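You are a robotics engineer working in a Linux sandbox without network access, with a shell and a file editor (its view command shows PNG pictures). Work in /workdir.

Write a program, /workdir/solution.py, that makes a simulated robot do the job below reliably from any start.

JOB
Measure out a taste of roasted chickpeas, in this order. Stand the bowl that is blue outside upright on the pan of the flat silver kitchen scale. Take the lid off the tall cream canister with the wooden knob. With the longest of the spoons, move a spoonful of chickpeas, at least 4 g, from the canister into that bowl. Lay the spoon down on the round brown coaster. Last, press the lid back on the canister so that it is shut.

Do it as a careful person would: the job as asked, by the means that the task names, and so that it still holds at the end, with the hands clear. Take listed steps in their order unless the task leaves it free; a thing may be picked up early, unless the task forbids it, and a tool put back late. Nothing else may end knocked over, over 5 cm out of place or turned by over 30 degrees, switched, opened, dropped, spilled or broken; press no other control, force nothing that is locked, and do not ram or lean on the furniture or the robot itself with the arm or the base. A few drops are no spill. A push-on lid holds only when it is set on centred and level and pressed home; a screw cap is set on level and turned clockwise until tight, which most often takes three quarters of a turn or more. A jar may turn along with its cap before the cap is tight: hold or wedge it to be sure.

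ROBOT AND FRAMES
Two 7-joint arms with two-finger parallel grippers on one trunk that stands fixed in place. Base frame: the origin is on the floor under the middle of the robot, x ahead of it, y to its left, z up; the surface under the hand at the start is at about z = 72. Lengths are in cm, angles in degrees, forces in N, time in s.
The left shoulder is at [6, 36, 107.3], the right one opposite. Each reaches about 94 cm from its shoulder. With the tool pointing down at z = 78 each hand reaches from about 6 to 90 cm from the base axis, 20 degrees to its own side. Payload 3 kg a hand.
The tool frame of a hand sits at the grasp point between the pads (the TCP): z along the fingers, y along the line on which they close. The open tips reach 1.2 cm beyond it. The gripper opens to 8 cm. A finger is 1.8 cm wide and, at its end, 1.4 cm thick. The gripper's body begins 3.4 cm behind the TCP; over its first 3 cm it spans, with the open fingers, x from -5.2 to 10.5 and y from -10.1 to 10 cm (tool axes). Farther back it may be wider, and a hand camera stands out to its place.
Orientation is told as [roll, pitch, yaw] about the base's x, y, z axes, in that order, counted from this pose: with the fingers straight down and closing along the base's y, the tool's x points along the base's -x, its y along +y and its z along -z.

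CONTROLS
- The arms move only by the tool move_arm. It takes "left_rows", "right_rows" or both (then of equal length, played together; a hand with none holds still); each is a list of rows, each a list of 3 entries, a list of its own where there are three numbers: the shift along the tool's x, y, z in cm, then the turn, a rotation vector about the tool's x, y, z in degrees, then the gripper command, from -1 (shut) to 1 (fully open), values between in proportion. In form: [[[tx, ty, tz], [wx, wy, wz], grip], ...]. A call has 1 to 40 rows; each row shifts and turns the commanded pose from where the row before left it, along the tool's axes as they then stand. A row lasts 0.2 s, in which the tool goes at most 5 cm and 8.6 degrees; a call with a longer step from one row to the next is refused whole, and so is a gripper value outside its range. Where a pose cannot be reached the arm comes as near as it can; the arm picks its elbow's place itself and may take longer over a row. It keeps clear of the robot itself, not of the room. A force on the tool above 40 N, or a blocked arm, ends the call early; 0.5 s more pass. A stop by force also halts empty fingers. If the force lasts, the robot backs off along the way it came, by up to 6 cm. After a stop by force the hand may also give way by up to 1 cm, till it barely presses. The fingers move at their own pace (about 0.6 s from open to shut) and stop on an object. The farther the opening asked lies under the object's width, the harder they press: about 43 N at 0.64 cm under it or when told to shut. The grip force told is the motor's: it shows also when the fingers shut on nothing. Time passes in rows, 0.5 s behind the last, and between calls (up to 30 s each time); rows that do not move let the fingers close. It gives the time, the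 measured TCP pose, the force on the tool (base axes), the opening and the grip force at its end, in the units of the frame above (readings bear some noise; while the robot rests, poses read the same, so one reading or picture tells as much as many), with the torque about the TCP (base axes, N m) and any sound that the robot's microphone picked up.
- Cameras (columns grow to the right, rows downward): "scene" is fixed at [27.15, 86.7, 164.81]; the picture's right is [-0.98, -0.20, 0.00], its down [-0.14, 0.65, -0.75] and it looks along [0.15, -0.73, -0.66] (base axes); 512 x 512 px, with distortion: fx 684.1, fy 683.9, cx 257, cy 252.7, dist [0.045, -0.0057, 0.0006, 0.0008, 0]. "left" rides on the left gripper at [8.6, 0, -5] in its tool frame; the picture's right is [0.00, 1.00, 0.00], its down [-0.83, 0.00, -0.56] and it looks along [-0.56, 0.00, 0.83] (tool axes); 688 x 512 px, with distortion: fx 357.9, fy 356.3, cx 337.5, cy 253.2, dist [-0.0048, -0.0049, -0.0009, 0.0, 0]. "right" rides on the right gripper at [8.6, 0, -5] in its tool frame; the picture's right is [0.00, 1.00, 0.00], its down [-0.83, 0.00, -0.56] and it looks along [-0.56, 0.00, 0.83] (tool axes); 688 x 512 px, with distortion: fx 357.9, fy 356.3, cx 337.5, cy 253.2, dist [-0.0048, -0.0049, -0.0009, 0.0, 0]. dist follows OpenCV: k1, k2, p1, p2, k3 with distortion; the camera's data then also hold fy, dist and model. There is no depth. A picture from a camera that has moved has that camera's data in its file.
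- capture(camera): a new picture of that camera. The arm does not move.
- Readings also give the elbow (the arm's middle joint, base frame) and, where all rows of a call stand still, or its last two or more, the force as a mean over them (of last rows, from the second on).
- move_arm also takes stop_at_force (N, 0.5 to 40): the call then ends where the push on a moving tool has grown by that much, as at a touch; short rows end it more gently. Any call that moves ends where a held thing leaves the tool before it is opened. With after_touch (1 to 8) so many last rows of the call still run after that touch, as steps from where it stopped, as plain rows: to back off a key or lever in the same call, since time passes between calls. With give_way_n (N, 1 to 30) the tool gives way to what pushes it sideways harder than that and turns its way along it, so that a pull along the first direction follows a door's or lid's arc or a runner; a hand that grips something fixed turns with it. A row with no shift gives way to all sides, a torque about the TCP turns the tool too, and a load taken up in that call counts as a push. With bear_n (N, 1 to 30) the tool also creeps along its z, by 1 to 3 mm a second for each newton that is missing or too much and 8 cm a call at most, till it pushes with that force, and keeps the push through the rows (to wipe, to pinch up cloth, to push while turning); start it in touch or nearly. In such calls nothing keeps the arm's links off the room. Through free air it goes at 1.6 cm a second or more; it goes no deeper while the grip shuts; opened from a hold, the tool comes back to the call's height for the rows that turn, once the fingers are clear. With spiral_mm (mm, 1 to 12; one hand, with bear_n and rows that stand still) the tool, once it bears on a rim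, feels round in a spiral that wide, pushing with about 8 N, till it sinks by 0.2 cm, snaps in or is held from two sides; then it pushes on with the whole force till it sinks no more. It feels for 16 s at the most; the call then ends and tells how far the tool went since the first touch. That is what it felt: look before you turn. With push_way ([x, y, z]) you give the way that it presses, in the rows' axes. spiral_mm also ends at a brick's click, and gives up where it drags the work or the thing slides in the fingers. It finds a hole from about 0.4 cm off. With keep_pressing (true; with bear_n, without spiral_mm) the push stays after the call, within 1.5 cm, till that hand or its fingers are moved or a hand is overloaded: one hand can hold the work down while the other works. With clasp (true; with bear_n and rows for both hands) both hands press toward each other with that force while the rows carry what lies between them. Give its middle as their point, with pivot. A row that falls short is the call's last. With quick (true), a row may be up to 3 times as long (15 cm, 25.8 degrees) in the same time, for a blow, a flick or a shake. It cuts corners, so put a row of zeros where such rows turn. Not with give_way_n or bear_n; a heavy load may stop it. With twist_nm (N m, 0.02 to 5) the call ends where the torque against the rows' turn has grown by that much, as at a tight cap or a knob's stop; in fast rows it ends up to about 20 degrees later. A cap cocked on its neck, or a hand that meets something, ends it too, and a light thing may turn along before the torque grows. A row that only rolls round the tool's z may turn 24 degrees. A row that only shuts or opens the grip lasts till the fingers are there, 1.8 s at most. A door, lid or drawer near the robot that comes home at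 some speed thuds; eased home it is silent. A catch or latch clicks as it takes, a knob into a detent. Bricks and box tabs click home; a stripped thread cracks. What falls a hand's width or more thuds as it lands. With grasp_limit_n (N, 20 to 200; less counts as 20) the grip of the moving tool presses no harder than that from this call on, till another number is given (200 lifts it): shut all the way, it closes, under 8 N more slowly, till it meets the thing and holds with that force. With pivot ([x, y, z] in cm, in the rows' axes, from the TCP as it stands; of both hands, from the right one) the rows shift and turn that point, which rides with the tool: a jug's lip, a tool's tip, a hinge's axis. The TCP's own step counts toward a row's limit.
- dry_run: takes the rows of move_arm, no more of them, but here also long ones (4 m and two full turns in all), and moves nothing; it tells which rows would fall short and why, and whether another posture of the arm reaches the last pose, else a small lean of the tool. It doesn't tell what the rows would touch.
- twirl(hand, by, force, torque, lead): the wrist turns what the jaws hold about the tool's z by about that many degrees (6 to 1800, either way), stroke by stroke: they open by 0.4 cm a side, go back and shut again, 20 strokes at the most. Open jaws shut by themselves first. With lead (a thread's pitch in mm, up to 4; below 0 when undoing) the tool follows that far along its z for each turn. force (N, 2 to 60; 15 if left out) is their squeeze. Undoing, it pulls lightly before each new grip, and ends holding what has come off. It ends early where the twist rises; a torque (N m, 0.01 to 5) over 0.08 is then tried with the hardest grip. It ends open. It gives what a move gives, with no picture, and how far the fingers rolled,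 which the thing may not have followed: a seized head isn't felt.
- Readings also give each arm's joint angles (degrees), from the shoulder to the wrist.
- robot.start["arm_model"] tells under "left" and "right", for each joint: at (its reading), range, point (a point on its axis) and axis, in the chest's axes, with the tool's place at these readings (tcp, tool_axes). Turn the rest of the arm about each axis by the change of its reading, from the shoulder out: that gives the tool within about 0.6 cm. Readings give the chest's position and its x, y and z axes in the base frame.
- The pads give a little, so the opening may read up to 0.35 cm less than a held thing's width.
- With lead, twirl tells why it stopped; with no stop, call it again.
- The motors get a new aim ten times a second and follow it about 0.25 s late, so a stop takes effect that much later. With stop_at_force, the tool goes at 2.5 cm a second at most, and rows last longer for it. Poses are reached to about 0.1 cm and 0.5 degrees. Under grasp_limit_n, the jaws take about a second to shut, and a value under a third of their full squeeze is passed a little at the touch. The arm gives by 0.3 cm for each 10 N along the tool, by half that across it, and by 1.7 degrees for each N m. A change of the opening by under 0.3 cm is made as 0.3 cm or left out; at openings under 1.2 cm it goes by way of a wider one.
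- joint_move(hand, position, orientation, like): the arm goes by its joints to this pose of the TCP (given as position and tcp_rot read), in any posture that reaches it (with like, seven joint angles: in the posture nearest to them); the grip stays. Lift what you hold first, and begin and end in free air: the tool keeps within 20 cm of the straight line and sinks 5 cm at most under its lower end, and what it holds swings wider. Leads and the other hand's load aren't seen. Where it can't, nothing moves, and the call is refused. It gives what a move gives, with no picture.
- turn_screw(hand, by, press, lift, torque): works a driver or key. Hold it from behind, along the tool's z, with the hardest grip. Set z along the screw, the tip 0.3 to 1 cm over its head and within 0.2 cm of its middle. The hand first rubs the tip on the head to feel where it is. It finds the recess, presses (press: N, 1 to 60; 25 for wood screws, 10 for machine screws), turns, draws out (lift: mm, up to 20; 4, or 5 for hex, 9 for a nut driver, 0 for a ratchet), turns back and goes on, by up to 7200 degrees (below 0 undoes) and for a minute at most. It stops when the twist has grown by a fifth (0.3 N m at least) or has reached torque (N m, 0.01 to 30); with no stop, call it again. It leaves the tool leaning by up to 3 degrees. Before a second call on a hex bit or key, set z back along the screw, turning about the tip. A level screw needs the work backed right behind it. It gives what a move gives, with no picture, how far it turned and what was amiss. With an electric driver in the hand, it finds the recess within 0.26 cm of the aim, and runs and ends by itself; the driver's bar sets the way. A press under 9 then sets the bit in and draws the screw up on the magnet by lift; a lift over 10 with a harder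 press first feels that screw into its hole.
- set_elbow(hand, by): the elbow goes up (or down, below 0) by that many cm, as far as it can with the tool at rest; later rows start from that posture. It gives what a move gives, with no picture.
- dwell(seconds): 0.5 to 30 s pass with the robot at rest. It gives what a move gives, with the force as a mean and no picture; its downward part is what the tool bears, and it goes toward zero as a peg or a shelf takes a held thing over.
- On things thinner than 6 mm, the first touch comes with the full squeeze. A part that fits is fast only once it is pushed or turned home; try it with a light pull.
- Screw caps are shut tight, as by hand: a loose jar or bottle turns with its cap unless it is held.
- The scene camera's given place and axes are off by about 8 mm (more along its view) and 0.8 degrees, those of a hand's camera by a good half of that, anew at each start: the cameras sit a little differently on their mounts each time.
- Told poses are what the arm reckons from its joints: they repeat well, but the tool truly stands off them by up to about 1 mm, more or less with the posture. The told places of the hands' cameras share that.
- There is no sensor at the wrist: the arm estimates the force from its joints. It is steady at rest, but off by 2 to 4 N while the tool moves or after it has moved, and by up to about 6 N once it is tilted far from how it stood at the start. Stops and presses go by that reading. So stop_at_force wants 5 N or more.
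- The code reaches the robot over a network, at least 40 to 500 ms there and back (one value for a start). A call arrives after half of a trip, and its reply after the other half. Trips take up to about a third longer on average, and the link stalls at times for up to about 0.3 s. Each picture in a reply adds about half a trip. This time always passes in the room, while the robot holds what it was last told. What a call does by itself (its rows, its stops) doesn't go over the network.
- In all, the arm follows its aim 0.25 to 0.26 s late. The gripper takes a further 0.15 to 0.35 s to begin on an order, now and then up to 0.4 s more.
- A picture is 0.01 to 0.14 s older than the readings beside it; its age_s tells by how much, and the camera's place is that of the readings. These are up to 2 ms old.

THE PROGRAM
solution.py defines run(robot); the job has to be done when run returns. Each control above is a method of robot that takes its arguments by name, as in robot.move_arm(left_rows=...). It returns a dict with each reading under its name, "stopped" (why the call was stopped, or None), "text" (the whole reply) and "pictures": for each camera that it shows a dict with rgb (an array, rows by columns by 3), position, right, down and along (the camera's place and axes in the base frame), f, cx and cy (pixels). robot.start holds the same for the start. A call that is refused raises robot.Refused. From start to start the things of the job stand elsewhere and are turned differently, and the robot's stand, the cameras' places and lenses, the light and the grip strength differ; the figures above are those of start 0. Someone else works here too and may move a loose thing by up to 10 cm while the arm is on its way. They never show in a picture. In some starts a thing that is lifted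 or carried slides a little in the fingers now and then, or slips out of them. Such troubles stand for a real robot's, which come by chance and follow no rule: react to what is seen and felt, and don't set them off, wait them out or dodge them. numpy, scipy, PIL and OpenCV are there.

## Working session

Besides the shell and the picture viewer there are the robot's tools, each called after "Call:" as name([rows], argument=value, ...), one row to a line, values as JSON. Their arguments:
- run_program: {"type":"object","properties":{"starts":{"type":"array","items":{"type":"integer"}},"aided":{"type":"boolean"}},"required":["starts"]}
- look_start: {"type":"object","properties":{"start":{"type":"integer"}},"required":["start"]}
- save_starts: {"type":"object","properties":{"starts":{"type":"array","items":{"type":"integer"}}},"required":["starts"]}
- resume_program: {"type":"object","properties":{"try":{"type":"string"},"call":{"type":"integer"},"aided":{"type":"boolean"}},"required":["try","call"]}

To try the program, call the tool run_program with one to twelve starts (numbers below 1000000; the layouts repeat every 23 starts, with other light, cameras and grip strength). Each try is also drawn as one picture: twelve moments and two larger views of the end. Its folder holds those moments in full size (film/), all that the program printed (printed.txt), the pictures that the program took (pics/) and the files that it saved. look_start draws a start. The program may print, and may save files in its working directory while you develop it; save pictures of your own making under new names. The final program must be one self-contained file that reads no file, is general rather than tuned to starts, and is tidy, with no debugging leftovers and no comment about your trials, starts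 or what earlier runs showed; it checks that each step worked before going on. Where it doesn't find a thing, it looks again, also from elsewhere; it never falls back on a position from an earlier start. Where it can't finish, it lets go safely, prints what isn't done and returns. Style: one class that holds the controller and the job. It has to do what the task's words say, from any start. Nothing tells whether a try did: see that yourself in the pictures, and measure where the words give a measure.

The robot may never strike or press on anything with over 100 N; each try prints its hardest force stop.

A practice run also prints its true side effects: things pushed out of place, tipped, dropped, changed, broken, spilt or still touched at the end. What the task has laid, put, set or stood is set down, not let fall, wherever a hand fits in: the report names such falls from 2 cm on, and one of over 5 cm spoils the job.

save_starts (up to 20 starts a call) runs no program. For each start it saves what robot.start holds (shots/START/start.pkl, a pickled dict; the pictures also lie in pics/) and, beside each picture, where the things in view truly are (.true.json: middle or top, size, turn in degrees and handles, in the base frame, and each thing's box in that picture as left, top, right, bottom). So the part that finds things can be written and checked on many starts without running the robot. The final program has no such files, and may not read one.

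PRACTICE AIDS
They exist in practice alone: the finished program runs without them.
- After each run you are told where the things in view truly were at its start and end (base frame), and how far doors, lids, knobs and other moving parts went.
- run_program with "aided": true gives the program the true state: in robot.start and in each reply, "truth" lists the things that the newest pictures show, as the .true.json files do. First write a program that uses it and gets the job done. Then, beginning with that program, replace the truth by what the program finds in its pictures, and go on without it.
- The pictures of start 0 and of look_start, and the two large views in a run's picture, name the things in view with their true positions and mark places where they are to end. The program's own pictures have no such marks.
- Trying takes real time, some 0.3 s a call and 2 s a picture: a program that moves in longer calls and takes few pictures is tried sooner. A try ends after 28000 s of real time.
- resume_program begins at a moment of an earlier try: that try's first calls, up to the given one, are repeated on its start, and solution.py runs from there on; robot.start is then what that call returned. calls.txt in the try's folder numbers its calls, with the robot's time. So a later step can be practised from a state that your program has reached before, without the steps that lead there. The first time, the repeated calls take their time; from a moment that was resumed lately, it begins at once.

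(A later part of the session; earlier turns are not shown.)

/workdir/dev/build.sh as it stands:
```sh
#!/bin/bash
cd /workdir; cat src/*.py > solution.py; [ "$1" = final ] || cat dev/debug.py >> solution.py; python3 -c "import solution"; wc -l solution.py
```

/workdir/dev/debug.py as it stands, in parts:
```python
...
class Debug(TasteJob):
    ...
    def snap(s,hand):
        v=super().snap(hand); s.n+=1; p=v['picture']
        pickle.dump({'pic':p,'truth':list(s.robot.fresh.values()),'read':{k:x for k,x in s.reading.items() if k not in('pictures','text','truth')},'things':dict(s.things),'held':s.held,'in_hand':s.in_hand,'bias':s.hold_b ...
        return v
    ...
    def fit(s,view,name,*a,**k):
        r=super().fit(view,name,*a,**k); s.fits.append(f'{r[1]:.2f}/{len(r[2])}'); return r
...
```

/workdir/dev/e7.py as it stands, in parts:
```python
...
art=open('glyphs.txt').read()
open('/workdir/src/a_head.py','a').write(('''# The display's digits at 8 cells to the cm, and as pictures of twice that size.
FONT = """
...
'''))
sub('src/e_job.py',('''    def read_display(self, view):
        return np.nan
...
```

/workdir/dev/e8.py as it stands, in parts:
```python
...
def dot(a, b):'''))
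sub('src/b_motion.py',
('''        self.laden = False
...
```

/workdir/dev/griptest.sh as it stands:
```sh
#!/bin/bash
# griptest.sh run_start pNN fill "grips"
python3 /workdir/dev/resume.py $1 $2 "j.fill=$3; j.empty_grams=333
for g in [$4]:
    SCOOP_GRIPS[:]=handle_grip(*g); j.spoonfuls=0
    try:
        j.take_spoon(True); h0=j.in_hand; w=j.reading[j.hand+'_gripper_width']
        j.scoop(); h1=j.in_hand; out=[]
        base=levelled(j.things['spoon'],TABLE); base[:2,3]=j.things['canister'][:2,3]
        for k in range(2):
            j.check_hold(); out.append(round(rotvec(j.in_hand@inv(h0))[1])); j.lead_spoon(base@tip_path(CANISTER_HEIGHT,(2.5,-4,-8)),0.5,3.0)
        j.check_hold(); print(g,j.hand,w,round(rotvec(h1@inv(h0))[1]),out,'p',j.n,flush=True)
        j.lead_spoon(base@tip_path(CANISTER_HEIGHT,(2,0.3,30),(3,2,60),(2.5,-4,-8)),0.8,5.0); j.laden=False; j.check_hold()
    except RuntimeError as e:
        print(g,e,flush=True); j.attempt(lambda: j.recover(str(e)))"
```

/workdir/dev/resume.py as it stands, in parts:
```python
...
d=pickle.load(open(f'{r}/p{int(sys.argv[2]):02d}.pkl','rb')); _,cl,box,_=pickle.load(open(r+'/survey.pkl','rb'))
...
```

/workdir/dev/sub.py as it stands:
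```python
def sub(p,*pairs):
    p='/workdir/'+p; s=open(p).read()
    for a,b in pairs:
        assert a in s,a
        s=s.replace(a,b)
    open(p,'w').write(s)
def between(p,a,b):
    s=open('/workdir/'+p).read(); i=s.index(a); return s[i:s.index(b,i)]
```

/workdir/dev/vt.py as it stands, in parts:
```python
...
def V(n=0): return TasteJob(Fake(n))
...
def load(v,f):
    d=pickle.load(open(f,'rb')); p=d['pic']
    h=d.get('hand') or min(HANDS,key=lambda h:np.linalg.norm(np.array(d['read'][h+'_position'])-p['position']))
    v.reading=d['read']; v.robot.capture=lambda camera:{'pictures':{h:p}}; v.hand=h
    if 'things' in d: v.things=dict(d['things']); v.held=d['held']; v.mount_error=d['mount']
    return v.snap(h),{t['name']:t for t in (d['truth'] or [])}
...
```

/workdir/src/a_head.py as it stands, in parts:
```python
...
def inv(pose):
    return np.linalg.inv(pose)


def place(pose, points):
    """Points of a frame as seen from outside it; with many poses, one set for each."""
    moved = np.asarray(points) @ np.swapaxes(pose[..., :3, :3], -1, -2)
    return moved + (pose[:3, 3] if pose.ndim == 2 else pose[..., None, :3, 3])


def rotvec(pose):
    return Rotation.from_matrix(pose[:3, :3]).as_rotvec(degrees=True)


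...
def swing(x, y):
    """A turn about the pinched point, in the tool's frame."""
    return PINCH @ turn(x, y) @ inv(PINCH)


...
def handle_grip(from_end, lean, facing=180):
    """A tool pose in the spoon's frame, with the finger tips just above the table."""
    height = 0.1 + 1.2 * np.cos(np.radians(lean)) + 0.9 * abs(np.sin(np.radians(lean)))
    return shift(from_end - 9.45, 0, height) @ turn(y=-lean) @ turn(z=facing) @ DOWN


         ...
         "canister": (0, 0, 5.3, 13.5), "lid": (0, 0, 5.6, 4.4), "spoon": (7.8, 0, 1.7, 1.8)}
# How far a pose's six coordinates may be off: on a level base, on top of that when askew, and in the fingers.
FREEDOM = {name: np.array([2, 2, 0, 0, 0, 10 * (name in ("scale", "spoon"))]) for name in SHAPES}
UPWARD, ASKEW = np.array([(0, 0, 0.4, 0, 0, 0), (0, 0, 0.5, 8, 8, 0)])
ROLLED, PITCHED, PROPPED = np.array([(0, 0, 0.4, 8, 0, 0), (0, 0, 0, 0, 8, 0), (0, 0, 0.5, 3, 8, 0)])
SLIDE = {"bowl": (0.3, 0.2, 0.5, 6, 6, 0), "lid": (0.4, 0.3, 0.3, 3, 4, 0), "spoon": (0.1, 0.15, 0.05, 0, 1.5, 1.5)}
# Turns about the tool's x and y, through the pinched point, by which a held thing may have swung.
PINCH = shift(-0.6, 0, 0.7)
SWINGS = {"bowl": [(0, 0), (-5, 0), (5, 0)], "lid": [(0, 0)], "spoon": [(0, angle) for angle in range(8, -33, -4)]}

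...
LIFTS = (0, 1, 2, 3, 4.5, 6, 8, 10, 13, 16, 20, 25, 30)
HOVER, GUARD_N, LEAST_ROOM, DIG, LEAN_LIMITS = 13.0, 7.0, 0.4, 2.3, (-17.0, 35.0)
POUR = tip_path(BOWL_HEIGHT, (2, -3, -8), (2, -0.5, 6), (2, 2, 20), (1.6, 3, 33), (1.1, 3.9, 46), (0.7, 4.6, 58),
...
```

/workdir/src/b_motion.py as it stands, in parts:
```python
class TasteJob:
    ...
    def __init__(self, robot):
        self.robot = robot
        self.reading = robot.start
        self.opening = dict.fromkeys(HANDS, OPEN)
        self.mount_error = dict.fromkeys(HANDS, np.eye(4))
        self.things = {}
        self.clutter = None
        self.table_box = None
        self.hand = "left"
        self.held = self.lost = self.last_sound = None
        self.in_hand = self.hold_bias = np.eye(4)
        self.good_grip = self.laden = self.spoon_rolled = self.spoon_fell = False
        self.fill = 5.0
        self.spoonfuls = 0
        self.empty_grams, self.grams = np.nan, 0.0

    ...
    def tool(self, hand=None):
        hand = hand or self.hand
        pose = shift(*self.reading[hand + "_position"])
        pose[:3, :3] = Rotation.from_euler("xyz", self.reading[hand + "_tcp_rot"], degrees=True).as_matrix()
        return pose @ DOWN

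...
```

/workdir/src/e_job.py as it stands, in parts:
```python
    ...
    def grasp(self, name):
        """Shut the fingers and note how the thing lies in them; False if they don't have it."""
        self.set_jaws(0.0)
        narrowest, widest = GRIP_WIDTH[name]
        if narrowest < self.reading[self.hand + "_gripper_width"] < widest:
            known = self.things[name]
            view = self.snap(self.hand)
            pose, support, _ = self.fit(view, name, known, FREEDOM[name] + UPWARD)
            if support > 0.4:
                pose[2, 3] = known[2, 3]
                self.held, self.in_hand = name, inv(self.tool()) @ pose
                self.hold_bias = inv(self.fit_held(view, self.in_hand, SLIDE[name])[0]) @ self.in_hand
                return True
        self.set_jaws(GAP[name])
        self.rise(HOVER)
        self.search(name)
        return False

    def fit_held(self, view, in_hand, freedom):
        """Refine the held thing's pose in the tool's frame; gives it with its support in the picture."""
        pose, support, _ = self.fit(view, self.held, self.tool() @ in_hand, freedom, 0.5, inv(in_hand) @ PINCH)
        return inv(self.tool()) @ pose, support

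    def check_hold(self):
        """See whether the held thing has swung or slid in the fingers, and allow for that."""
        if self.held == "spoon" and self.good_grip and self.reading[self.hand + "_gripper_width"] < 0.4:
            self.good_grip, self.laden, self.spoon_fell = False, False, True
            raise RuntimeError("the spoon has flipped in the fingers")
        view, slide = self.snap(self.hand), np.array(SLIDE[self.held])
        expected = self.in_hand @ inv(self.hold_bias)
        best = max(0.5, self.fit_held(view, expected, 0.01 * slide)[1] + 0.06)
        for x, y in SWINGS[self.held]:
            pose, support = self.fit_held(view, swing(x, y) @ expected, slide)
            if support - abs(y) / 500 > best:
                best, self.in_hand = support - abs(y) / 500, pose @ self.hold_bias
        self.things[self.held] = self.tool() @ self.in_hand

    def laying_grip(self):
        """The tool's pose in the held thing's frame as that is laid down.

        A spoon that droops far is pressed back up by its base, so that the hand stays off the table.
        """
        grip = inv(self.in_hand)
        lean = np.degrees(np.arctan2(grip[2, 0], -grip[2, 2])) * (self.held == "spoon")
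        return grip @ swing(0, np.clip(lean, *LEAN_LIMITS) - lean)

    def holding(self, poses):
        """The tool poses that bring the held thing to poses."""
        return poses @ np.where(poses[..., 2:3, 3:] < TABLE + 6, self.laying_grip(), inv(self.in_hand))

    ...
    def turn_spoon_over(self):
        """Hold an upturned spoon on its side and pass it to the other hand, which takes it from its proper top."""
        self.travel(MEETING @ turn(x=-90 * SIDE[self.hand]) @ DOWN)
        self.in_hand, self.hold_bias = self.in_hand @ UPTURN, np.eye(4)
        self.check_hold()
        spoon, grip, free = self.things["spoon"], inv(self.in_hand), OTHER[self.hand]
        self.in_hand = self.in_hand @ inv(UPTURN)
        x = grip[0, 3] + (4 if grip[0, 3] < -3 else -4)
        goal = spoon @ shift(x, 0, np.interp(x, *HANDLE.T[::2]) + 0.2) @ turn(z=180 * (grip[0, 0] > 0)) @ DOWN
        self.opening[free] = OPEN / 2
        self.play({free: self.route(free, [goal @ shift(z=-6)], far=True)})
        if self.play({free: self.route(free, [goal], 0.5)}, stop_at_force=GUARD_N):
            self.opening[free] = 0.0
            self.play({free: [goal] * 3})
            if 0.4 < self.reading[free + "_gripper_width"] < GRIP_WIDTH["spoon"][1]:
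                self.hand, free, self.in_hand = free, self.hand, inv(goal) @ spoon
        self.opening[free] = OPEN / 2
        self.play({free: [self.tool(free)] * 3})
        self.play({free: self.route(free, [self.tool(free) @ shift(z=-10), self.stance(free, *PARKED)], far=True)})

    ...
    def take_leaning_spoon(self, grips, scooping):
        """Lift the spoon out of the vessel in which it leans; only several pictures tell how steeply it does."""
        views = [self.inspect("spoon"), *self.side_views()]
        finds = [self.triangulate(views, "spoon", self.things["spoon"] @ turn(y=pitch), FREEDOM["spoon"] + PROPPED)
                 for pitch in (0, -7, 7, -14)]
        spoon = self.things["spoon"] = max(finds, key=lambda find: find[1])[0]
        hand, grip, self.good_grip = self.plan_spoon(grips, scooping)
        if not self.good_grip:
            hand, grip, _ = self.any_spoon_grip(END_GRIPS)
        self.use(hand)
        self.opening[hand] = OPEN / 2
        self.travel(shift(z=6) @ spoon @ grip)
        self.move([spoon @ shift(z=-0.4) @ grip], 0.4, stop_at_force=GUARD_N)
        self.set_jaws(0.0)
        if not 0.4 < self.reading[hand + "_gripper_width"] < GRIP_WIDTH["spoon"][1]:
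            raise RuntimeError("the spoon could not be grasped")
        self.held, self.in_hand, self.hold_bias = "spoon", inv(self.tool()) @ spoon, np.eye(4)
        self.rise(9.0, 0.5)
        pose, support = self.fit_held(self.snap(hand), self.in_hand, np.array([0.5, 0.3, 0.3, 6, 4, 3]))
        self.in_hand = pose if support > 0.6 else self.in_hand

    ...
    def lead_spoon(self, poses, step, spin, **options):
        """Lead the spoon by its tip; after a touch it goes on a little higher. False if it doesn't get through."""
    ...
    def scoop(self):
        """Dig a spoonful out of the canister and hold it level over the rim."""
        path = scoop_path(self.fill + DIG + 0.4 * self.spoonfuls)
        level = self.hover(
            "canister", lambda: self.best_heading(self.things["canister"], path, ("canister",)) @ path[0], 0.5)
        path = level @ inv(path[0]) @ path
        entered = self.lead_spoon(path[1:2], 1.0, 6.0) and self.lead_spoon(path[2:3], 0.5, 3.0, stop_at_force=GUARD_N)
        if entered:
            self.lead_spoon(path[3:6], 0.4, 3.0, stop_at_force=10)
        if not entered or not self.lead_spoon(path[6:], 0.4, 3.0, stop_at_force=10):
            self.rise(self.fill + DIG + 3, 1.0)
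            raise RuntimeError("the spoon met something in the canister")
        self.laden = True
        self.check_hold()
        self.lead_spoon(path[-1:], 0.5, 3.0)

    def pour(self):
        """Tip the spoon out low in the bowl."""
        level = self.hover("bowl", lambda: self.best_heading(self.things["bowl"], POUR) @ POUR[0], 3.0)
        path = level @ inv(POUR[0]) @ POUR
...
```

```bash
cd /workdir/dev && python3 - <<'EOF'
from sub import *
sub('src/a_head.py',
('range(8, -33, -4)]}','range(8, -57, -4)]}'),
('''SLIDE = {''','''SHOVED = {"bowl": (2, 2, 0.4, 0, 0, 0), "lid": (2, 2, 0.4, 0, 0, 0), "spoon": (0.1, 2, 0.2, 0, 0, 10)}
SLIDE = {'''),
('''# How far a pose's six coordinates may be off: on a level base, on top of that when askew, and in the fingers.''',
 '''# How far a pose's six coordinates may be off: on a level base, on top of that when askew, as the fingers
# shut, and in the fingers.'''),
('HOVER, GUARD_N, LEAST_ROOM, DIG, LEAN_LIMITS = 13.0, 7.0, 0.4, 2.3, (-17.0, 35.0)','HOVER, GUARD_N, LEAST_ROOM, DIG = 13.0, 7.0, 0.4, 2.3'))
sub('src/b_motion.py',('        self.fill = 5.0\n','        self.fill, self.droop = 5.0, 0.0\n'))
sub('src/e_job.py',
('self.fit(view, name, known, FREEDOM[name] + UPWARD)\n            if support > 0.4:','self.fit(view, name, known, SHOVED[name])\n            if support > 0.4:'),
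('''                self.held, self.in_hand = name, inv(self.tool()) @ pose
''','''                self.held, self.in_hand, self.droop = name, inv(self.tool()) @ pose, 0.0
'''),
('''        self.held, self.in_hand, self.hold_bias = "spoon", inv(self.tool()) @ spoon, np.eye(4)
''','''        self.held, self.in_hand, self.hold_bias, self.droop = "spoon", inv(self.tool()) @ spoon, np.eye(4), 0.0
'''),
('''self.hand, free, self.in_hand = free, self.hand, inv(goal) @ spoon''','''self.hand, free, self.in_hand, self.droop = free, self.hand, inv(goal) @ spoon, 0.0'''),
(between('src/e_job.py','    def check_hold','    def holding'),'''    def check_hold(self):
        """See whether the held thing has swung or slid in the fingers and allow for that; gives the angle."""
        if self.held == "spoon" and self.good_grip and self.reading[self.hand + "_gripper_width"] < 0.4:
            self.good_grip, self.laden, self.spoon_fell = False, False, True
            raise RuntimeError("the spoon has flipped in the fingers")
        view, slide, before = self.snap(self.hand), np.array(SLIDE[self.held]), self.in_hand
        expected = before @ inv(self.hold_bias)
        best = max(0.5, self.fit_held(view, expected, 0.01 * slide)[1] + 0.06)
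        for x, y in SWINGS[self.held]:
            pose, support = self.fit_held(view, swing(x, y) @ expected, slide)
            if support - abs(y) / 500 > best:
                best, self.in_hand = support - abs(y) / 500, pose @ self.hold_bias
        self.things[self.held] = self.tool() @ self.in_hand
        swung = rotvec(self.in_hand @ inv(before))[1]
        self.droop += swung * (self.held == "spoon")
        return abs(swung)

    def laying_grip(self):
        """The tool's pose in the held thing's frame as that is laid down; its base presses a drooping spoon back."""
        return inv(self.in_hand) @ swing(0, self.droop)

'''),
('''        self.laden = True
        self.check_hold()
        self.lead_spoon(path[-1:], 0.5, 3.0)
''','''        self.laden = True
        for _ in range(5):
            swung = self.check_hold()
            self.lead_spoon(path[-1:], 0.5, 3.0)
            if swung < 5:
                break
'''),
('"""Dig a spoonful out of the canister and hold it level over the rim."""','"""Dig a spoonful out of the canister, and level it over the rim till its weight swings it no further."""'))
sub('dev/resume.py',("mount_error=d['mount']","droop=d.get('droop',0.0),mount_error=d['mount']"))
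sub('dev/debug.py',("'bias':s.hold_bias,","'bias':s.hold_bias,'droop':s.droop,"))
EOF
python3 - <<'EOF'
from vt import *
g=handle_grip(5,20); ih=swing(0,-30)@inv(g); print(rotvec(ih@g), (inv(g)@(inv(ih)@swing(0,rotvec(ih@g)[1]))).round(2))
for p in (3,16,29,42,58,74,91,106):
    v=V(); view,T=load(v,f'/workdir/runs/035_start142/p{p:02d}.pkl'); k=v.things['spoon']
    pose,s,_=v.fit(view,'spoon',k,SHOVED['spoon']); print(p,round(s,2),(inv(k)@pose)[:3,3].round(2),(place(pose,(0,0,.9))-T['spoon']['centre']).round(2))
EOF
grep -n "def check_hold" -A3 debug.py; grep -n "check_hold\|LEAN_LIM" sim.py stress.py
cd ..; sed -i "s/j.scoop(); h1=j.in_hand; out=\[\]/j.scoop(); h1=j.in_hand; out=[]/; s/for k in range(2):/for k in range(0):/" dev/griptest.sh; dev/griptest.sh 033_142 21 4.6 "(6.2,22),(5,20),(6.2,30),(6.6,26),(5.5,33),(6.2,22),(5,20),(6.2,30),(6.6,26)"
```

```text
[ 2.02899692e-31 -3.00000000e+01  7.77038846e-31] [[ 1.  0.  0.  0.]
 [ 0.  1.  0. -0.]
 [-0.  0.  1.  0.]
 [ 0.  0.  0.  1.]]
3 0.99 [ 0.09 -0.05 -0.62] [ 0.1  -0.22 -0.62]
16 1.0 [ 0.08 -0.28 -0.91] [-0.16 -0.34 -0.91]
29 0.99 [ 0.07 -0.2  -0.79] [-0.17 -0.33 -0.79]
42 0.89 [ 0.13 -0.29 -0.55] [ 0.07 -0.54 -0.55]
58 0.99 [ 0.14 -0.19 -1.01] [ 0.16 -0.43 -1.01]
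74 0.98 [ 0.24 -0.16 -0.63] [-0.1  -0.4  -0.63]
91 0.86 [-0.07 -0.19 -0.44] [-0.26 -0.2  -0.44]
106 0.91 [ 0.17  0.08 -0.31] [ 0.11 -0.47 -0.31]
49:    def check_hold(s):
50-        s.fits=[]; old=s.in_hand; name=s.held; r=super().check_hold(); d=s.in_hand@inv(old)
51-        s.say('hold',f'p{s.n:02d}',name,[s.fits[0],max(s.fits[1:])],d[:3,3].round(2),rotvec(d).round(1),s.err(name)); return r
52-    def spoon_is_upturned(s):
sim.py:28:    def check_hold(s): pass
stress.py:16:    def check_hold(s):
1506 solution.py
```

Call:
resume_program(try="033_start142", call=67, aided=true)

```text
start 142: the program ran to its end; ended at 681 s after 305 calls; force stops 0; side effects: spilled 3 ml or g; dessert spoon is still touched; something was spilt; picture: runs/036_start142/film.png
truly, at the start (base frame, cm): rinsing bowl middle [51.8, 9.2, 75.4], turned -4.0 degrees; kitchen scale pan top [55.8, -26.0, 73.8], turned -90.0 degrees; chickpea canister middle [78.2, -12.6, 78.7], turned 170.0 degrees; spoon middle [50.6, -9.4, 72.9], turned 22.0 degrees; coaster middle [86.9, 9.1, 72.3], turned 16.0 degrees; kitchen scale tare button middle [45.4, -31.5, 73.9], slid to -0.0 (shut 0.0, open 0.2); kitchen scale middle [54.0, -26.0, 72.9], turned -90.0 degrees; mug middle [76.4, 33.2, 84.4], turned -114.0 degrees; mug middle [83.3, 32.5, 84.4], turned -128.0 degrees; paper napkin middle [77.5, 44.9, 81.2], its own corners [[70.7, 51.6, 83.7], [70.4, 38.0, 83.4], [85.4, 38.1, 80.8], [85.4, 51.7, 80.8]], 100% lying open; paper napkin middle [77.5, 44.9, 81.0], its own corners [[70.7, 51.7, 83.5], [70.4, 38.1, 83.2], [85.4, 38.2, 80.7], [85.4, 51.8, 80.7]], 98% lying open; paper napkin middle [77.5, 44.9, 80.9], its own corners [[70.6, 51.6, 83.3], [70.4, 38.1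, 83.1], [85.4, 38.1, 80.6], [85.4, 51.7, 80.6]], 100% lying open; paper napkin middle [77.5, 44.9, 80.8], its own corners [[70.6, 51.7, 83.2], [70.4, 38.1, 82.9], [85.4, 38.2, 80.5], [85.4, 51.8, 80.5]], 97% lying open; saucer middle [72.5, -35.5, 72.9], turned -90.0 degrees; lid middle [78.2, -12.6, 86.3], turned 170.0 degrees; tea cup middle [92.2, 33.1, 83.6], turned -97.0 degrees
truly, at the end (base frame, cm): rinsing bowl middle [55.7, -27.5, 77.2], turned -19.0 degrees; kitchen scale pan top [55.8, -26.0, 73.8], turned -90.0 degrees; chickpea canister middle [77.9, -12.4, 78.7], turned 170.0 degrees; spoon middle [74.4, -6.4, 87.8], turned -59.0 degrees; coaster middle [86.9, 9.1, 72.3], turned 16.0 degrees; lid middle [51.6, 6.8, 74.2], turned -160.0 degrees; kitchen scale middle [54.0, -26.0, 72.9], turned -90.0 degrees; saucer middle [72.5, -35.5, 72.9], turned -90.0 degrees; teaspoon middle [83.0, -36.0, 72.7], turned 93.0 degrees; teaspoon middle [87.0, -36.0, 72.7], turned 86.0 degrees; mug middle [76.4, 33.2, 84.4], turned -114.0 degrees; mug middle [83.3, 32.5, 84.4], turned -128.0 degrees; kitchen scale tare button middle [45.4, -31.5, 73.9], slid to -0.0 (shut 0.0, open 0.2); sugar bowl middle [100.0, -32.5, 75.2], turned -90.0 degrees; tea cup middle [92.2, 33.1, 83.6], turned -97.0 degrees
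truly, parts that move: kitchen scale tare button slides from 0 (shut) to 2 (open) mm: -0 at the start, -0 to -0 on the way, -0 at the end
(6.2, 22) right 0.93 -9 [] p 9
(5, 20) right 1.02 -59 [] p 24
(6.2, 30) right 0.96 -3 [] p 36
(6.6, 26) right 0.93 -4 [] p 47
(5.5, 33) right 0.99 -49 [] p 60
(6.2, 22) right 0.96 -4 [] p 71
(5, 20) right 0.99 -45 [] p 84
(6.2, 30) right 0.93 -42 [] p 97
(6.6, 26) right 0.93 -2 [] p 108
[]
```

```bash
cd /workdir; ls; ls dev src; ls runs | tail -30; wc -l src/*; ls -la /tmp/final_032.py /tmp/src_032; cat dev/build.sh
```

```text
dev
pics
runs
shots
solution.py
src
start0
dev:
base.py
bowlprof.py
build.sh
calib.pkl
clutter.pkl
debug.py
digits.pkl
droop.pkl
droploop.sh
e1.py
e2.py
e4.py
e5.py
e6.py
e7.py
e8.py
e9.py
ends.py
geo.py
glyphs.txt
griptest.sh
lg.sh
m0.png
m1.png
m2.png
m3.png
mont.py
mounts.pkl
ov.py
resume.py
s0.txt
s1.txt
side.py
sim.py
slips.py
stress.py
sub.py
summ.py
t.png
t1.py
t10.py
t11.py
t12.py
t13.py
t14.py
t15.py
t16.py
t17.py
t18.py
t19.py
t2.png
t2.py
t20.py
t21.py
t22.py
t23.py
t24.py
t25.py
t26.py
t27.py
t28.py
t29.py
t3.py
t30.py
t31.py
t32.py
t33.py
t34.py
t35.py
t36.py
t37.py
t38.py
t39.py
t4.py
t40.py
t41.py
t42.py
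t43.py
t44.py
t5.py
t6.py
t7.py
t8.py
t9.py
tile.py
vt.py
z.png
z.py
z2.png

src:
a_head.py
b_motion.py
c_plan.py
d_vision.py
e_job.py
029_start73
030_start116
031_start73
032_start122
032_start123
032_start124
032_start125
032_start126
032_start127
032_start128
032_start129
032_start130
032_start131
032_start132
032_start133
033_start126
033_start134
033_start135
033_start136
033_start137
033_start138
033_start139
033_start140
033_start141
033_start142
033_start143
033_start144
034_start142
035_start142
036_start142
  245 src/a_head.py
  169 src/b_motion.py
  166 src/c_plan.py
  279 src/d_vision.py
  562 src/e_job.py
 1421 total
-rw-r--r-- 1 agent agent 75416 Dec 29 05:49 /tmp/final_032.py

/tmp/src_032:
total 88
drwxr-xr-x 2 agent agent  4096 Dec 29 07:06 .
drwxrwxrwt 8 root  root   4096 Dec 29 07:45 ..
-rw-r--r-- 1 agent agent 12140 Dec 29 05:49 a_head.py
-rw-r--r-- 1 agent agent  8249 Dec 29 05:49 b_motion.py
-rw-r--r-- 1 agent agent 10663 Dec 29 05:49 c_plan.py
-rw-r--r-- 1 agent agent 16081 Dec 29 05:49 d_vision.py
-rw-r--r-- 1 agent agent 28283 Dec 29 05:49 e_job.py
#!/bin/bash
cd /workdir; cat src/*.py > solution.py; [ "$1" = final ] || cat dev/debug.py >> solution.py; python3 -c "import solution"; wc -l solution.py
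```

```bash
cd /workdir; cat src/a_head.py src/b_motion.py
```

```text
"""Spoon a taste of chickpeas from a lidded canister into a bowl on a kitchen scale.

Things are found with the hand cameras by matching their outlines. Grasps, places
and headings are chosen for reach and clearance. Poses are 4 x 4 matrices in the
base frame; lengths are in cm and angles in degrees.
"""
import collections
import itertools
import re

import cv2
import numpy as np
from scipy import ndimage, optimize
from scipy.spatial.transform import Rotation


def shift(x=0.0, y=0.0, z=0.0):
    pose = np.eye(4)
    pose[:3, 3] = x, y, z
    return pose


def turn(x=0.0, y=0.0, z=0.0):
    """Rotation by a rotation vector."""
    pose = np.eye(4)
    pose[:3, :3] = cv2.Rodrigues(np.radians([x, y, z], dtype=float))[0]
    return pose


def nudge(delta):
    return shift(*delta[:3]) @ turn(*delta[3:])


def inv(pose):
    return np.linalg.inv(pose)


def place(pose, points):
    """Points of a frame as seen from outside it; with many poses, one set for each."""
    moved = np.asarray(points) @ np.swapaxes(pose[..., :3, :3], -1, -2)
    return moved + (pose[:3, 3] if pose.ndim == 2 else pose[..., None, :3, 3])


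def rotvec(pose):
    return Rotation.from_matrix(pose[:3, :3]).as_rotvec(degrees=True)


def heading(pose):
    return np.degrees(np.arctan2(pose[1, 0] - pose[0, 1], pose[0, 0] + pose[1, 1]))


def attitude(tool):
    """A tool pose as its lean about x and y, and its yaw."""
    yaw = heading(tool @ DOWN)
    return np.append(rotvec(turn(z=-yaw) @ tool @ DOWN)[:2], yaw)


def tilt(pose):
    return np.degrees(np.arccos(np.clip(pose[2, 2], -1, 1)))


def wrap(angle):
    return (angle + 180.0) % 360.0 - 180.0


def apart(a, b):
    """Level distance between two poses."""
    return float(np.linalg.norm(a[:2, 3] - b[:2, 3]))


def alike(a, b, distance, angle=180.0):
    step = inv(a) @ b
    return np.linalg.norm(step[:3, 3]) < distance and np.linalg.norm(rotvec(step)) <= angle


def levelled(pose, foot):
    """A pose stood upright at a height."""
    return shift(*pose[:2, 3], foot) @ turn(z=heading(pose))


def swing(x, y):
    """A turn about the pinched point, in the tool's frame."""
    return PINCH @ turn(x, y) @ inv(PINCH)


def dot(a, b):
    return (a * b).sum(-1, keepdims=True)


def unit(vector):
    return vector / np.sqrt(dot(vector, vector) + 1e-9)


def merit(room):
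    """The worth of a margin: it rises steeply at first and levels off at a few cm."""
    return 1 - np.exp(-np.maximum(room, -10) / 1.5)


def lathe(*profile, count=96):
    """Points of a round body from its (radius, height) profile."""
    a = np.linspace(0, 2 * np.pi, count, endpoint=False)
    return np.vstack([np.c_[r * np.cos(a), r * np.sin(a), np.full(count, z)] for r, z in profile])


def block(xs, ys, zs, step=99.0):
    """Grid of points that fills a box, corners included."""
    axes = [np.linspace(lo, hi, int(np.ceil((hi - lo) / step)) + 1) for lo, hi in (xs, ys, zs)]
    return np.array(list(itertools.product(*axes)))


def scale_plate():
    corner = lathe((2.0, 1.6), (2.0, 1.8), count=32)
    return np.vstack([corner + (x, y, 0) for x in (-9.0, 9.0) for y in (-6.5, 6.5)])


def spoon_bowl():
    shell = lathe((1.0, 1.4), (0.93, 0.95), (0.75, 0.5), (0.45, 0.15), count=48)
    x = shell[:, 0]
    return np.c_[6.43 + 3.02 * x, 1.93 * shell[:, 1] * (1 - 0.12 * x), shell[:, 2]]


def spoon_handle(first, last):
    return np.array([(x, side * half, z + up) for x, half, z in HANDLE[first:last + 1]
                     for side in (-1, 1) for up in (-0.08, 0.08)])


def handle_grip(from_end, lean, facing=180):
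    """A tool pose in the spoon's frame, with the finger tips just above the table."""
    height = 0.1 + 1.2 * np.cos(np.radians(lean)) + 0.9 * abs(np.sin(np.radians(lean)))
    return shift(from_end - 9.45, 0, height) @ turn(y=-lean) @ turn(z=facing) @ DOWN


def tip_path(rim, *stations):
    """Spoon poses over a vessel, from its tip's (way past the middle, depth under the rim, pitch)."""
    return np.array([shift(x, 0, rim - depth) @ turn(y=pitch) @ inv(SPOON_TIP) for x, depth, pitch in stations])


def scoop_path(depth):
    """Down into the canister, across it and up along its far wall, with the handle clear of the near rim."""
    depth = min(depth, 7.8)
    dig = [(1, depth - 0.7), (2.6, depth), (4.1, depth - 0.1), *((4.3, share * depth) for share in (0.75, 0.45, 0.1))]
    dig = [(x, down, np.degrees(np.arctan(down / (x + 5.1))) + 7) for x, down in dig]
    level = 2.5, -4, -8
    return tip_path(CANISTER_HEIGHT, level, (0.5, -2, 53), (0.2, depth - 2.6, 55), *dig, (4.1, -1, 0), level)


# The robot.
Posture = collections.namedtuple("Posture", "wrist roll bend twist")
HANDS = ("left", "right")
SIDE, OTHER = {"left": 1, "right": -1}, {"left": "right", "right": "left"}
SHOULDER = {hand: np.array([6.0, 36.0 * SIDE[hand], 107.3]) for hand in HANDS}
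UPPER_ARM, FOREARM, WRIST_BACK, WRIST_ASIDE, SHOULDER_ROOM = 32.65, 39.3, 20.7, 8.8, 20.0
WRIST_MIDDLE, WRIST_SWING = {"left": -45.0, "right": 45.0}, 164.0
DOWN, CAMERA, OPEN = turn(y=180), shift(8.6, 0, -5), 8.0
FINGER = np.vstack([block((-1.2, 1.2), (-0.3, 1.8), (-1, 1.6)), block((-1.5, 1.5), (0.3, 3.3), (-4.5, -2))])
HAND = np.vstack([block((-0.9, 0.9), (-2.7, 2.7), (1.2, 1.2)), block((-1.2, 1.2), (-4.3, 4.3), (-2, -2)),
                  block((-2.8, 2.8), (-10.2, 10.2), (-10.4, -3.4), 3.5), block((-5.2, -5.2), (-3, 3), (-7, -3.4)),
                  block((7, 10.5), (-1.7, 1.7), (-7, -3.4)), lathe((5, -14), (5, -20), (5, -26), count=8)])
# Stances of the left hand, mirrored for the right one: x, y, z, yaw and pitch.
SURVEY = ((48, 16, 112, 0, 18), (65, 16, 108, 0, 13), (58, 24, 110, -90, 8))
PARKED = (32, 52, 115, 0, 0)
# Where the hands meet, and the tool's pose as seen from a camera that looks steeply down.
MEETING, LOOK_DOWN = shift(58, 0, 104), turn(y=-20) @ turn(z=180) @ DOWN @ inv(CAMERA)

# The table and the things. A thing's frame lies in the middle of its foot.
TABLE, AREA, CELL = 72.0, (15.0, 110.0, -60.0, 60.0), 1.25
CANISTER_HEIGHT, LID_SEAT, BOWL_HEIGHT = 13.5, 12.1, 6.8
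PAN, DISPLAY, BUTTON = shift(1.8, 0, 1.8), shift(-8.6, 0, 1.8), shift(-8.6, -5.5, 1.8)
SPOON_TIP, SPOON_HOLLOW, SPOON_REST = shift(9.45, 0, 1.4), (6.4, 0, 1.4), shift(-2.7, 0, 0.35) @ turn(y=-2)
# The spoon's handle from its end on: place along the spoon, half width, height.
HANDLE = np.array([(-9.45, 0.15, 0.25), (-9.3, 0.38, 0.23), (-8.9, 0.55, 0.17), (-7.2, 0.57, 0.15),
                   (-5.6, 0.52, 0.42), (-1.6, 0.37, 1.07), (0.4, 0.28, 1.45), (2.1, 0.26, 1.68),
                   (3.5, 0.36, 1.48)])
# Weights on log red, green and blue: what is stronger inside an outline than outside.
BRIGHT, WHITE, DARK = (1 / 3, 1 / 3, 1 / 3), (1, 0, 0), (-1, 0, 0)
ORANGE, BLUE, MIRROR = (1, 0, -1), (-1, 0, 1), (0.33, 0.34, 0.33)
# Convex parts of each thing: points, contrast, the height at which a coarse search
# looks for it (or None), and whether the thing's other parts can hide it.
SHAPES = {
    "bowl": [(lathe((7.38, 6.8)), WHITE, 6.8, False),
             (lathe((7.62, 6.7), (7.38, 5.6), (6.85, 4.2), (6.0, 2.8), (4.75, 1.5), (3.3, 0.5), (3.2, 0)),
              BLUE, 6.7, False)],
    "scale": [(scale_plate(), BRIGHT, 1.8, False), (place(BUTTON, lathe((0.92, 0.2))), DARK, 2.0, False)],
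    "coaster": [(lathe((4.97, 0.1), (4.97, 0.6)), ORANGE, 0.5, False)],
    "canister": [(lathe((5.3, 0), (5.3, 13.5)), BRIGHT, None, False), (lathe((5.1, 13.5)), ORANGE, 13.5, False)],
    "lid": [(lathe((5.57, 0), (5.57, 1.3), (5.4, 1.7), (4.8, 2.0), (3.0, 2.4)), BRIGHT, 1.3, False),
            (lathe((0.8, 3.45), (1.03, 3.7), (1.03, 4.0), (0.8, 4.27), (0.4, 4.4)), ORANGE, 3.85, False)],
    "spoon": [(spoon_bowl(), MIRROR, 1.4, True), (spoon_handle(0, 4), MIRROR, 0.25, True),
              (spoon_handle(3, 6), MIRROR, 0.9, True), (spoon_handle(5, 8), MIRROR, None, True)],
}
BODY = {name: np.vstack([part[0] for part in parts]) for name, parts in SHAPES.items()}
# Each thing as an obstacle: a box's half length and half width, a rounding around it, its height.
SOLID = {"bowl": (0, 0, 7.6, 6.8), "scale": (9, 6.5, 2, 2.0), "coaster": (0, 0, 5, 0.6),
         "canister": (0, 0, 5.3, 13.5), "lid": (0, 0, 5.6, 4.4), "spoon": (7.8, 0, 1.7, 1.8)}
# How far a pose's six coordinates may be off: on a level base, on top of that when askew, as the fingers
# shut, and in the fingers.
FREEDOM = {name: np.array([2, 2, 0, 0, 0, 10 * (name in ("scale", "spoon"))]) for name in SHAPES}
UPWARD, ASKEW = np.array([(0, 0, 0.4, 0, 0, 0), (0, 0, 0.5, 8, 8, 0)])
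ROLLED, PITCHED, PROPPED = np.array([(0, 0, 0.4, 8, 0, 0), (0, 0, 0, 0, 8, 0), (0, 0, 0.5, 3, 8, 0)])
SHOVED = {"bowl": (2, 2, 0.4, 0, 0, 0), "lid": (2, 2, 0.4, 0, 0, 0), "spoon": (0.1, 2, 0.2, 0, 0, 10)}
SLIDE = {"bowl": (0.3, 0.2, 0.5, 6, 6, 0), "lid": (0.4, 0.3, 0.3, 3, 4, 0), "spoon": (0.1, 0.15, 0.05, 0, 1.5, 1.5)}
# Turns about the tool's x and y, through the pinched point, by which a held thing may have swung.
PINCH = shift(-0.6, 0, 0.7)
SWINGS = {"bowl": [(0, 0), (-5, 0), (5, 0)], "lid": [(0, 0)], "spoon": [(0, angle) for angle in range(8, -57, -4)]}

# Handling. Grips are tool poses in a thing's frame.
HEADINGS = np.array([turn(z=yaw) for yaw in range(0, 360, 15)])
RIM_GRIPS = np.array([shift(7.05, 0, 5.8) @ turn(y=12) @ turn(z=side) @ DOWN for side in (90, -90)])
KNOB_GRIP = shift(z=3.95) @ DOWN
SCOOP_GRIPS = np.array([handle_grip(*grip) for grip in zip((5, 5.5, 5.2, 6.2, 4.3, 5.5), (20, 25, 14, 22, 15, 33))])
CARRY_GRIPS = np.array([handle_grip(*grip) for grip in itertools.product((5, 7.5, 10), (15, 0), (180, 0))])
END_GRIPS = np.array([handle_grip(2.5, lean, facing) for lean in (15, 0) for facing in (180, 0)])
# Where shut fingers may press on the spoon to drag it, level pulls in three stages, and what they may pass over.
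TOUCHES = np.vstack([shift(x, 0, 1.4) @ HEADINGS @ DOWN for x in (6.4, -7.5, -1)])
PULLS = np.array([[yaw @ shift(way) @ inv(yaw) for way in (2, 4, 6)] for yaw in HEADINGS])
LOW_THINGS = "spoon", "coaster"
GAP = {"bowl": 3.5, "lid": 4.6, "spoon": 2.6}
GRIP_WIDTH = {"bowl": (0.55, 1.6), "lid": (0.7, 2.4), "spoon": (0.08, 1.4)}
LIFTS = (0, 1, 2, 3, 4.5, 6, 8, 10, 13, 16, 20, 25, 30)
HOVER, GUARD_N, LEAST_ROOM, DIG = 13.0, 7.0, 0.4, 2.3
POUR = tip_path(BOWL_HEIGHT, (2, -3, -8), (2, -0.5, 6), (2, 2, 20), (1.6, 3, 33), (1.1, 3.9, 46), (0.7, 4.6, 58),
                (0, 4.3, 69), (-0.7, 4, 80))
# How a spoon may lie that has fallen: hollow down, or leaning in a vessel.
UPTURN = shift(2.1) @ turn(y=-2.8) @ turn(x=180) @ shift(-2.1, 0, -1.76)
LEANING = {"canister": shift(-5.2, 0, CANISTER_HEIGHT) @ turn(y=35) @ shift(0.9, 0, -1.14),
           "bowl": shift(-7.4, 0, BOWL_HEIGHT) @ turn(y=29) @ shift(4.5, 0, -0.5)}
# The scale shows whole grams, so a gain of 5 proves at least 4 g.
WANTED_GRAMS, MOST_SPOONFULS = 5, 4
# The display's digits at 8 cells to the cm, and as pictures of twice that size.
FONT = """
..++++... ...+++... ..++++... ..++++... .....++.. .+++++++. ...+++... ++++++++. ..++++... ..++++...
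.+#####.. .++##+... .+#####+. .+#####+. ....+##+. .#######. .+#####.. +#######. .+#####.. .+####+..
.##+.+#+. .+###+... +##+.+#+. +##+++##. ...+###+. .##+..... .##+++#+. .+++++#+. +##..+#+. +##++##+.
+##..+#+. .+++#+... .++..+##. .++..+##. ...####+. .##...... .##...... .....+#.. +#+..+#+. +#+..+#+.
+#+...##. ...+#+... .....+#+. .....+#+. ..+#++#+. .##++++.. +#+.++... ....+#+.. .##..+#+. +#+...##.
+#+...##. ...+#+... ....+##.. ...+##+.. .+#+.+#+. .######+. +######.. ....##... ..####+.. +##..+##.
+#+...##. ...+#+... ...+##+.. ...+###+. .#+..+#+. .++..+##. +##+.+#+. ...+#+... .+#++##+. .+##+###.
+#+...##. ...+#+... ..+##.... .....+##. +#+++##+. ......##+ +#+...##. ...##.... +#+...##. ..++++##.
.#+..+#+. ...+#+... .+#+..... .++...##+ +#######+ ......##+ +#+...##. ..+#+.... +#+...##. ......#+.
.##+.+#+. ...+#+... +##+..... +##+.+##. .....##+. .##+.+##. .##+.+#+. ..+#+.... +#+..+##. .++..+#+.
.+####+.. .++####+. +#######. .+#####+. .....+#.. .+#####+. .+#####.. ..##+.... .###+##+. .+####+..
...+++... .+++++++. .+++++++. ..++++... ......+.. ..++++... ...+++... ..++..... ..++++... ..++++...
"""
DIGITS = [cv2.resize(np.float32([[".+#".index(c) for c in row] for row in FONT.split()[digit::10]]), None, fx=2, fy=2)
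          for digit in range(10)]


class TasteJob:
    """The controller of both arms and the job that it does."""

    def __init__(self, robot):
        self.robot = robot
        self.reading = robot.start
        self.opening = dict.fromkeys(HANDS, OPEN)
        self.mount_error = dict.fromkeys(HANDS, np.eye(4))
        self.things = {}
        self.clutter = None
        self.table_box = None
        self.hand = "left"
        self.held = self.lost = self.last_sound = None
        self.in_hand = self.hold_bias = np.eye(4)
        self.good_grip = self.laden = self.spoon_rolled = self.spoon_fell = False
        self.fill, self.droop = 5.0, 0.0
        self.spoonfuls = 0
        self.empty_grams, self.grams = np.nan, 0.0

    # ------------------------------------------------------------------ moving

    def tool(self, hand=None):
        hand = hand or self.hand
        pose = shift(*self.reading[hand + "_position"])
        pose[:3, :3] = Rotation.from_euler("xyz", self.reading[hand + "_tcp_rot"], degrees=True).as_matrix()
        return pose @ DOWN

    @staticmethod
    def stance(hand, x, y, z, yaw, pitch):
        return shift(x, SIDE[hand] * y, z) @ turn(z=SIDE[hand] * yaw) @ turn(y=pitch) @ DOWN

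    def rows(self, paths):
        """The arguments of a call that leads hands through poses, one a row."""
        rows = {}
        for hand, path in paths.items():
            steps = [inv(a) @ b for a, b in zip([self.tool(hand), *path], path)]
            rows[hand + "_rows"] = [[step[:3, 3].tolist(), rotvec(step).tolist(), self.opening[hand] / 4 - 1]
                                    for step in steps]
        return rows

    def send(self, paths, **options):
        """Make one call, and note any sound and whether the held thing is still there."""
        self.reading = self.robot.move_arm(**self.rows(paths), **options)
        for sound in re.findall("snap|pop", str(self.reading.get("heard"))):
            self.last_sound = sound
        if self.held:
            self.things[self.held] = self.tool() @ self.in_hand
            if self.reading[self.hand + "_gripper_width"] < GRIP_WIDTH[self.held][0]:
                self.lost, self.held, self.laden = self.held, None, False
                raise RuntimeError(f"the {self.lost} slipped out of the fingers")

    def play(self, paths, **options):
        """Follow paths of any length; False if a hand stopped short.

        The bowl is carried in short calls, since it can sink onto the table without leaving the fingers.
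        """
        length, most = max(map(len, paths.values())), 2 if self.held == "bowl" and not options else 40
        for first in range(0, length, most):
            piece = {hand: (path + path[-1:] * length)[first:min(first + most, length)] for hand, path in paths.items()}
            self.send(piece, **options)
            if self.reading["stopped"] or not all(alike(self.tool(h), piece[h][-1], 0.8, 3.0) for h in piece):
                return False
        return True

    def winding(self, hand, pose):
        """The tool's yaw, counted so that the wrist never turns through its stop."""
        x, y, _ = pose[:3, 3] - SHOULDER[hand]
        about = np.degrees(np.arctan2(y, x)) + self.posture(hand, pose).twist
        return about + wrap(heading(pose @ DOWN) - about)

    def route(self, hand, goals, step=3.0, spin=7.5, pivot=(0, 0, 0), far=False):
        """Poses through the goals, on which the point `pivot` of the tool's frame goes straight.

        The tool takes the shortest turn, but on a `far` way the one that the wrist's stop allows.
        """
        poses = [self.tool(hand)]
        for goal in goals:
            a, b = (np.append(place(pose, pivot), attitude(pose)) for pose in (poses[-1], goal))
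            b[5] = a[5] + (self.winding(hand, goal) - self.winding(hand, poses[-1]) if far else wrap(b[5] - a[5]))
            count = int(max(np.linalg.norm((b - a)[:3]) / step, np.linalg.norm((b - a)[3:]) / spin)) + 1
            for mix in np.linspace(a, b, count + 1)[1:]:
                poses.append(shift(*mix[:3]) @ turn(z=mix[5]) @ turn(*mix[3:5]) @ DOWN @ inv(shift(*pivot)))
        return poses[1:]

    def move(self, goals, step=3.0, spin=7.5, pivot=(0, 0, 0), **options):
        return self.play({self.hand: self.route(self.hand, goals, step, spin, pivot)}, **options)

    def go(self, goals, *pace, **options):
        """Like `move`, but the hand has to arrive."""
        arrived = self.move(goals, *pace, **options)
        if not arrived and not self.reading["stopped"] and alike(self.tool(), goals[-1], 3.0, 5.0):
            arrived = self.move(goals[-1:], *pace, **options)
        if not arrived:
            raise RuntimeError(f"the {self.hand} hand stopped short: {self.reading['stopped'] or 'out of reach'}")

    def rise(self, height, step=3.0):
        self.go([shift(z=height) @ self.tool()], step)

    def stay(self, rows=1, **options):
        self.send({self.hand: [self.tool()] * rows}, **options)

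    def set_jaws(self, opening):
        self.opening[self.hand] = opening
        self.stay(3)

    def pace(self):
        """Step, turn and pivot of a row, to suit what is held."""
        if self.laden:
            return 1.0, 3.0, place(self.in_hand, SPOON_HOLLOW)
        if self.held:
            return 1.3 if self.held == "bowl" else 2.2, 5.5, self.in_hand[:3, 3]
        return 3.2, 7.5, (0, 0, 0)

    def way(self, goal):
        """Poses that lead to a goal over or round what is in the way; a load is kept as low as may be."""
        if alike(self.tool(), goal, 4.0, 30.0):
            return [goal]
        far = not alike(self.tool(), goal, 10.0, 30.0)
        line = np.array([self.tool(), *self.route(self.hand, [goal], *self.pace(), far)])
        across = unit(np.cross(goal[:3, 3] - line[0, :3, 3], (0, 0, 1)))
        inward = unit((SHOULDER[self.hand] - line[:, :3, 3].mean(0)) * (1, 1, 0))
        bows = [np.zeros(3), *(size * side for size in (5, 10, 16) for side in (across, -across, inward))]
        wanted, toll = {None: 3.0, "spoon": 2.5}.get(self.held, 1.3), 3.0 if self.held else 0.5
        detours = [(toll * lift + np.linalg.norm(bow), lift, bow) for lift in LIFTS for bow in bows]
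        best, least = None, np.inf
        for cost, lift, bow in sorted(detours, key=lambda detour: detour[0]):
            if cost >= least:
                break
            path = line.copy()
            path[:, :3, 3] += np.sin(np.linspace(0, np.pi, len(line)))[:, None] * bow
            path[:, 2, 3] = np.maximum(path[:, 2, 3], line[:, 2, 3].min() + lift)
            want = np.maximum(wanted - self.hand_room(self.hand, path, load=self.load()), 0)
            want += np.maximum(1.0 - self.arm_room(self.hand, path), 0)
            cost += 100 * (want.max() + want.mean())
            if cost < least:
                best, least = path, cost
        return [pose for pose in (*best, goal) if not alike(pose, line[0], 0.05, 0.1)]

    def in_reach(self, path):
        """Whether the working hand gets to a path and along it, as the robot itself reckons."""
        way = self.way(path[0])[:-1]
        poses = [*way[::len(way) // 20 + 2], *path]
        return "fall short" not in self.robot.dry_run(**self.rows({self.hand: poses}))["text"]

    def travel(self, goal):
        step, spin, pivot = self.pace()
        self.go(self.way(goal), 1.25 * step, 1.1 * spin, pivot)

    def unwind(self):
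        """Bring an arm that has run into its joints' stops back to the posture in which it began."""
        self.move([shift(z=max(TABLE + 30 - self.tool()[2, 3], 1)) @ self.tool()], 1.5)
        if self.tool()[2, 3] > TABLE + 20:
            position, orientation, like = (self.robot.start[self.hand + key]
                                           for key in ("_position", "_tcp_rot", "_joint angles"))
            self.reading = self.robot.joint_move(hand=self.hand, position=position, orientation=orientation, like=like)
            self.stay()

    def use(self, hand):
        """Make a hand the working one, with the other one out of its way."""
        self.hand = OTHER[hand]
        self.park()
        self.hand = hand

    def park(self):
        goal = self.stance(self.hand, *PARKED)
        if not alike(self.tool(), goal, 2.0):
            self.travel(goal)
```

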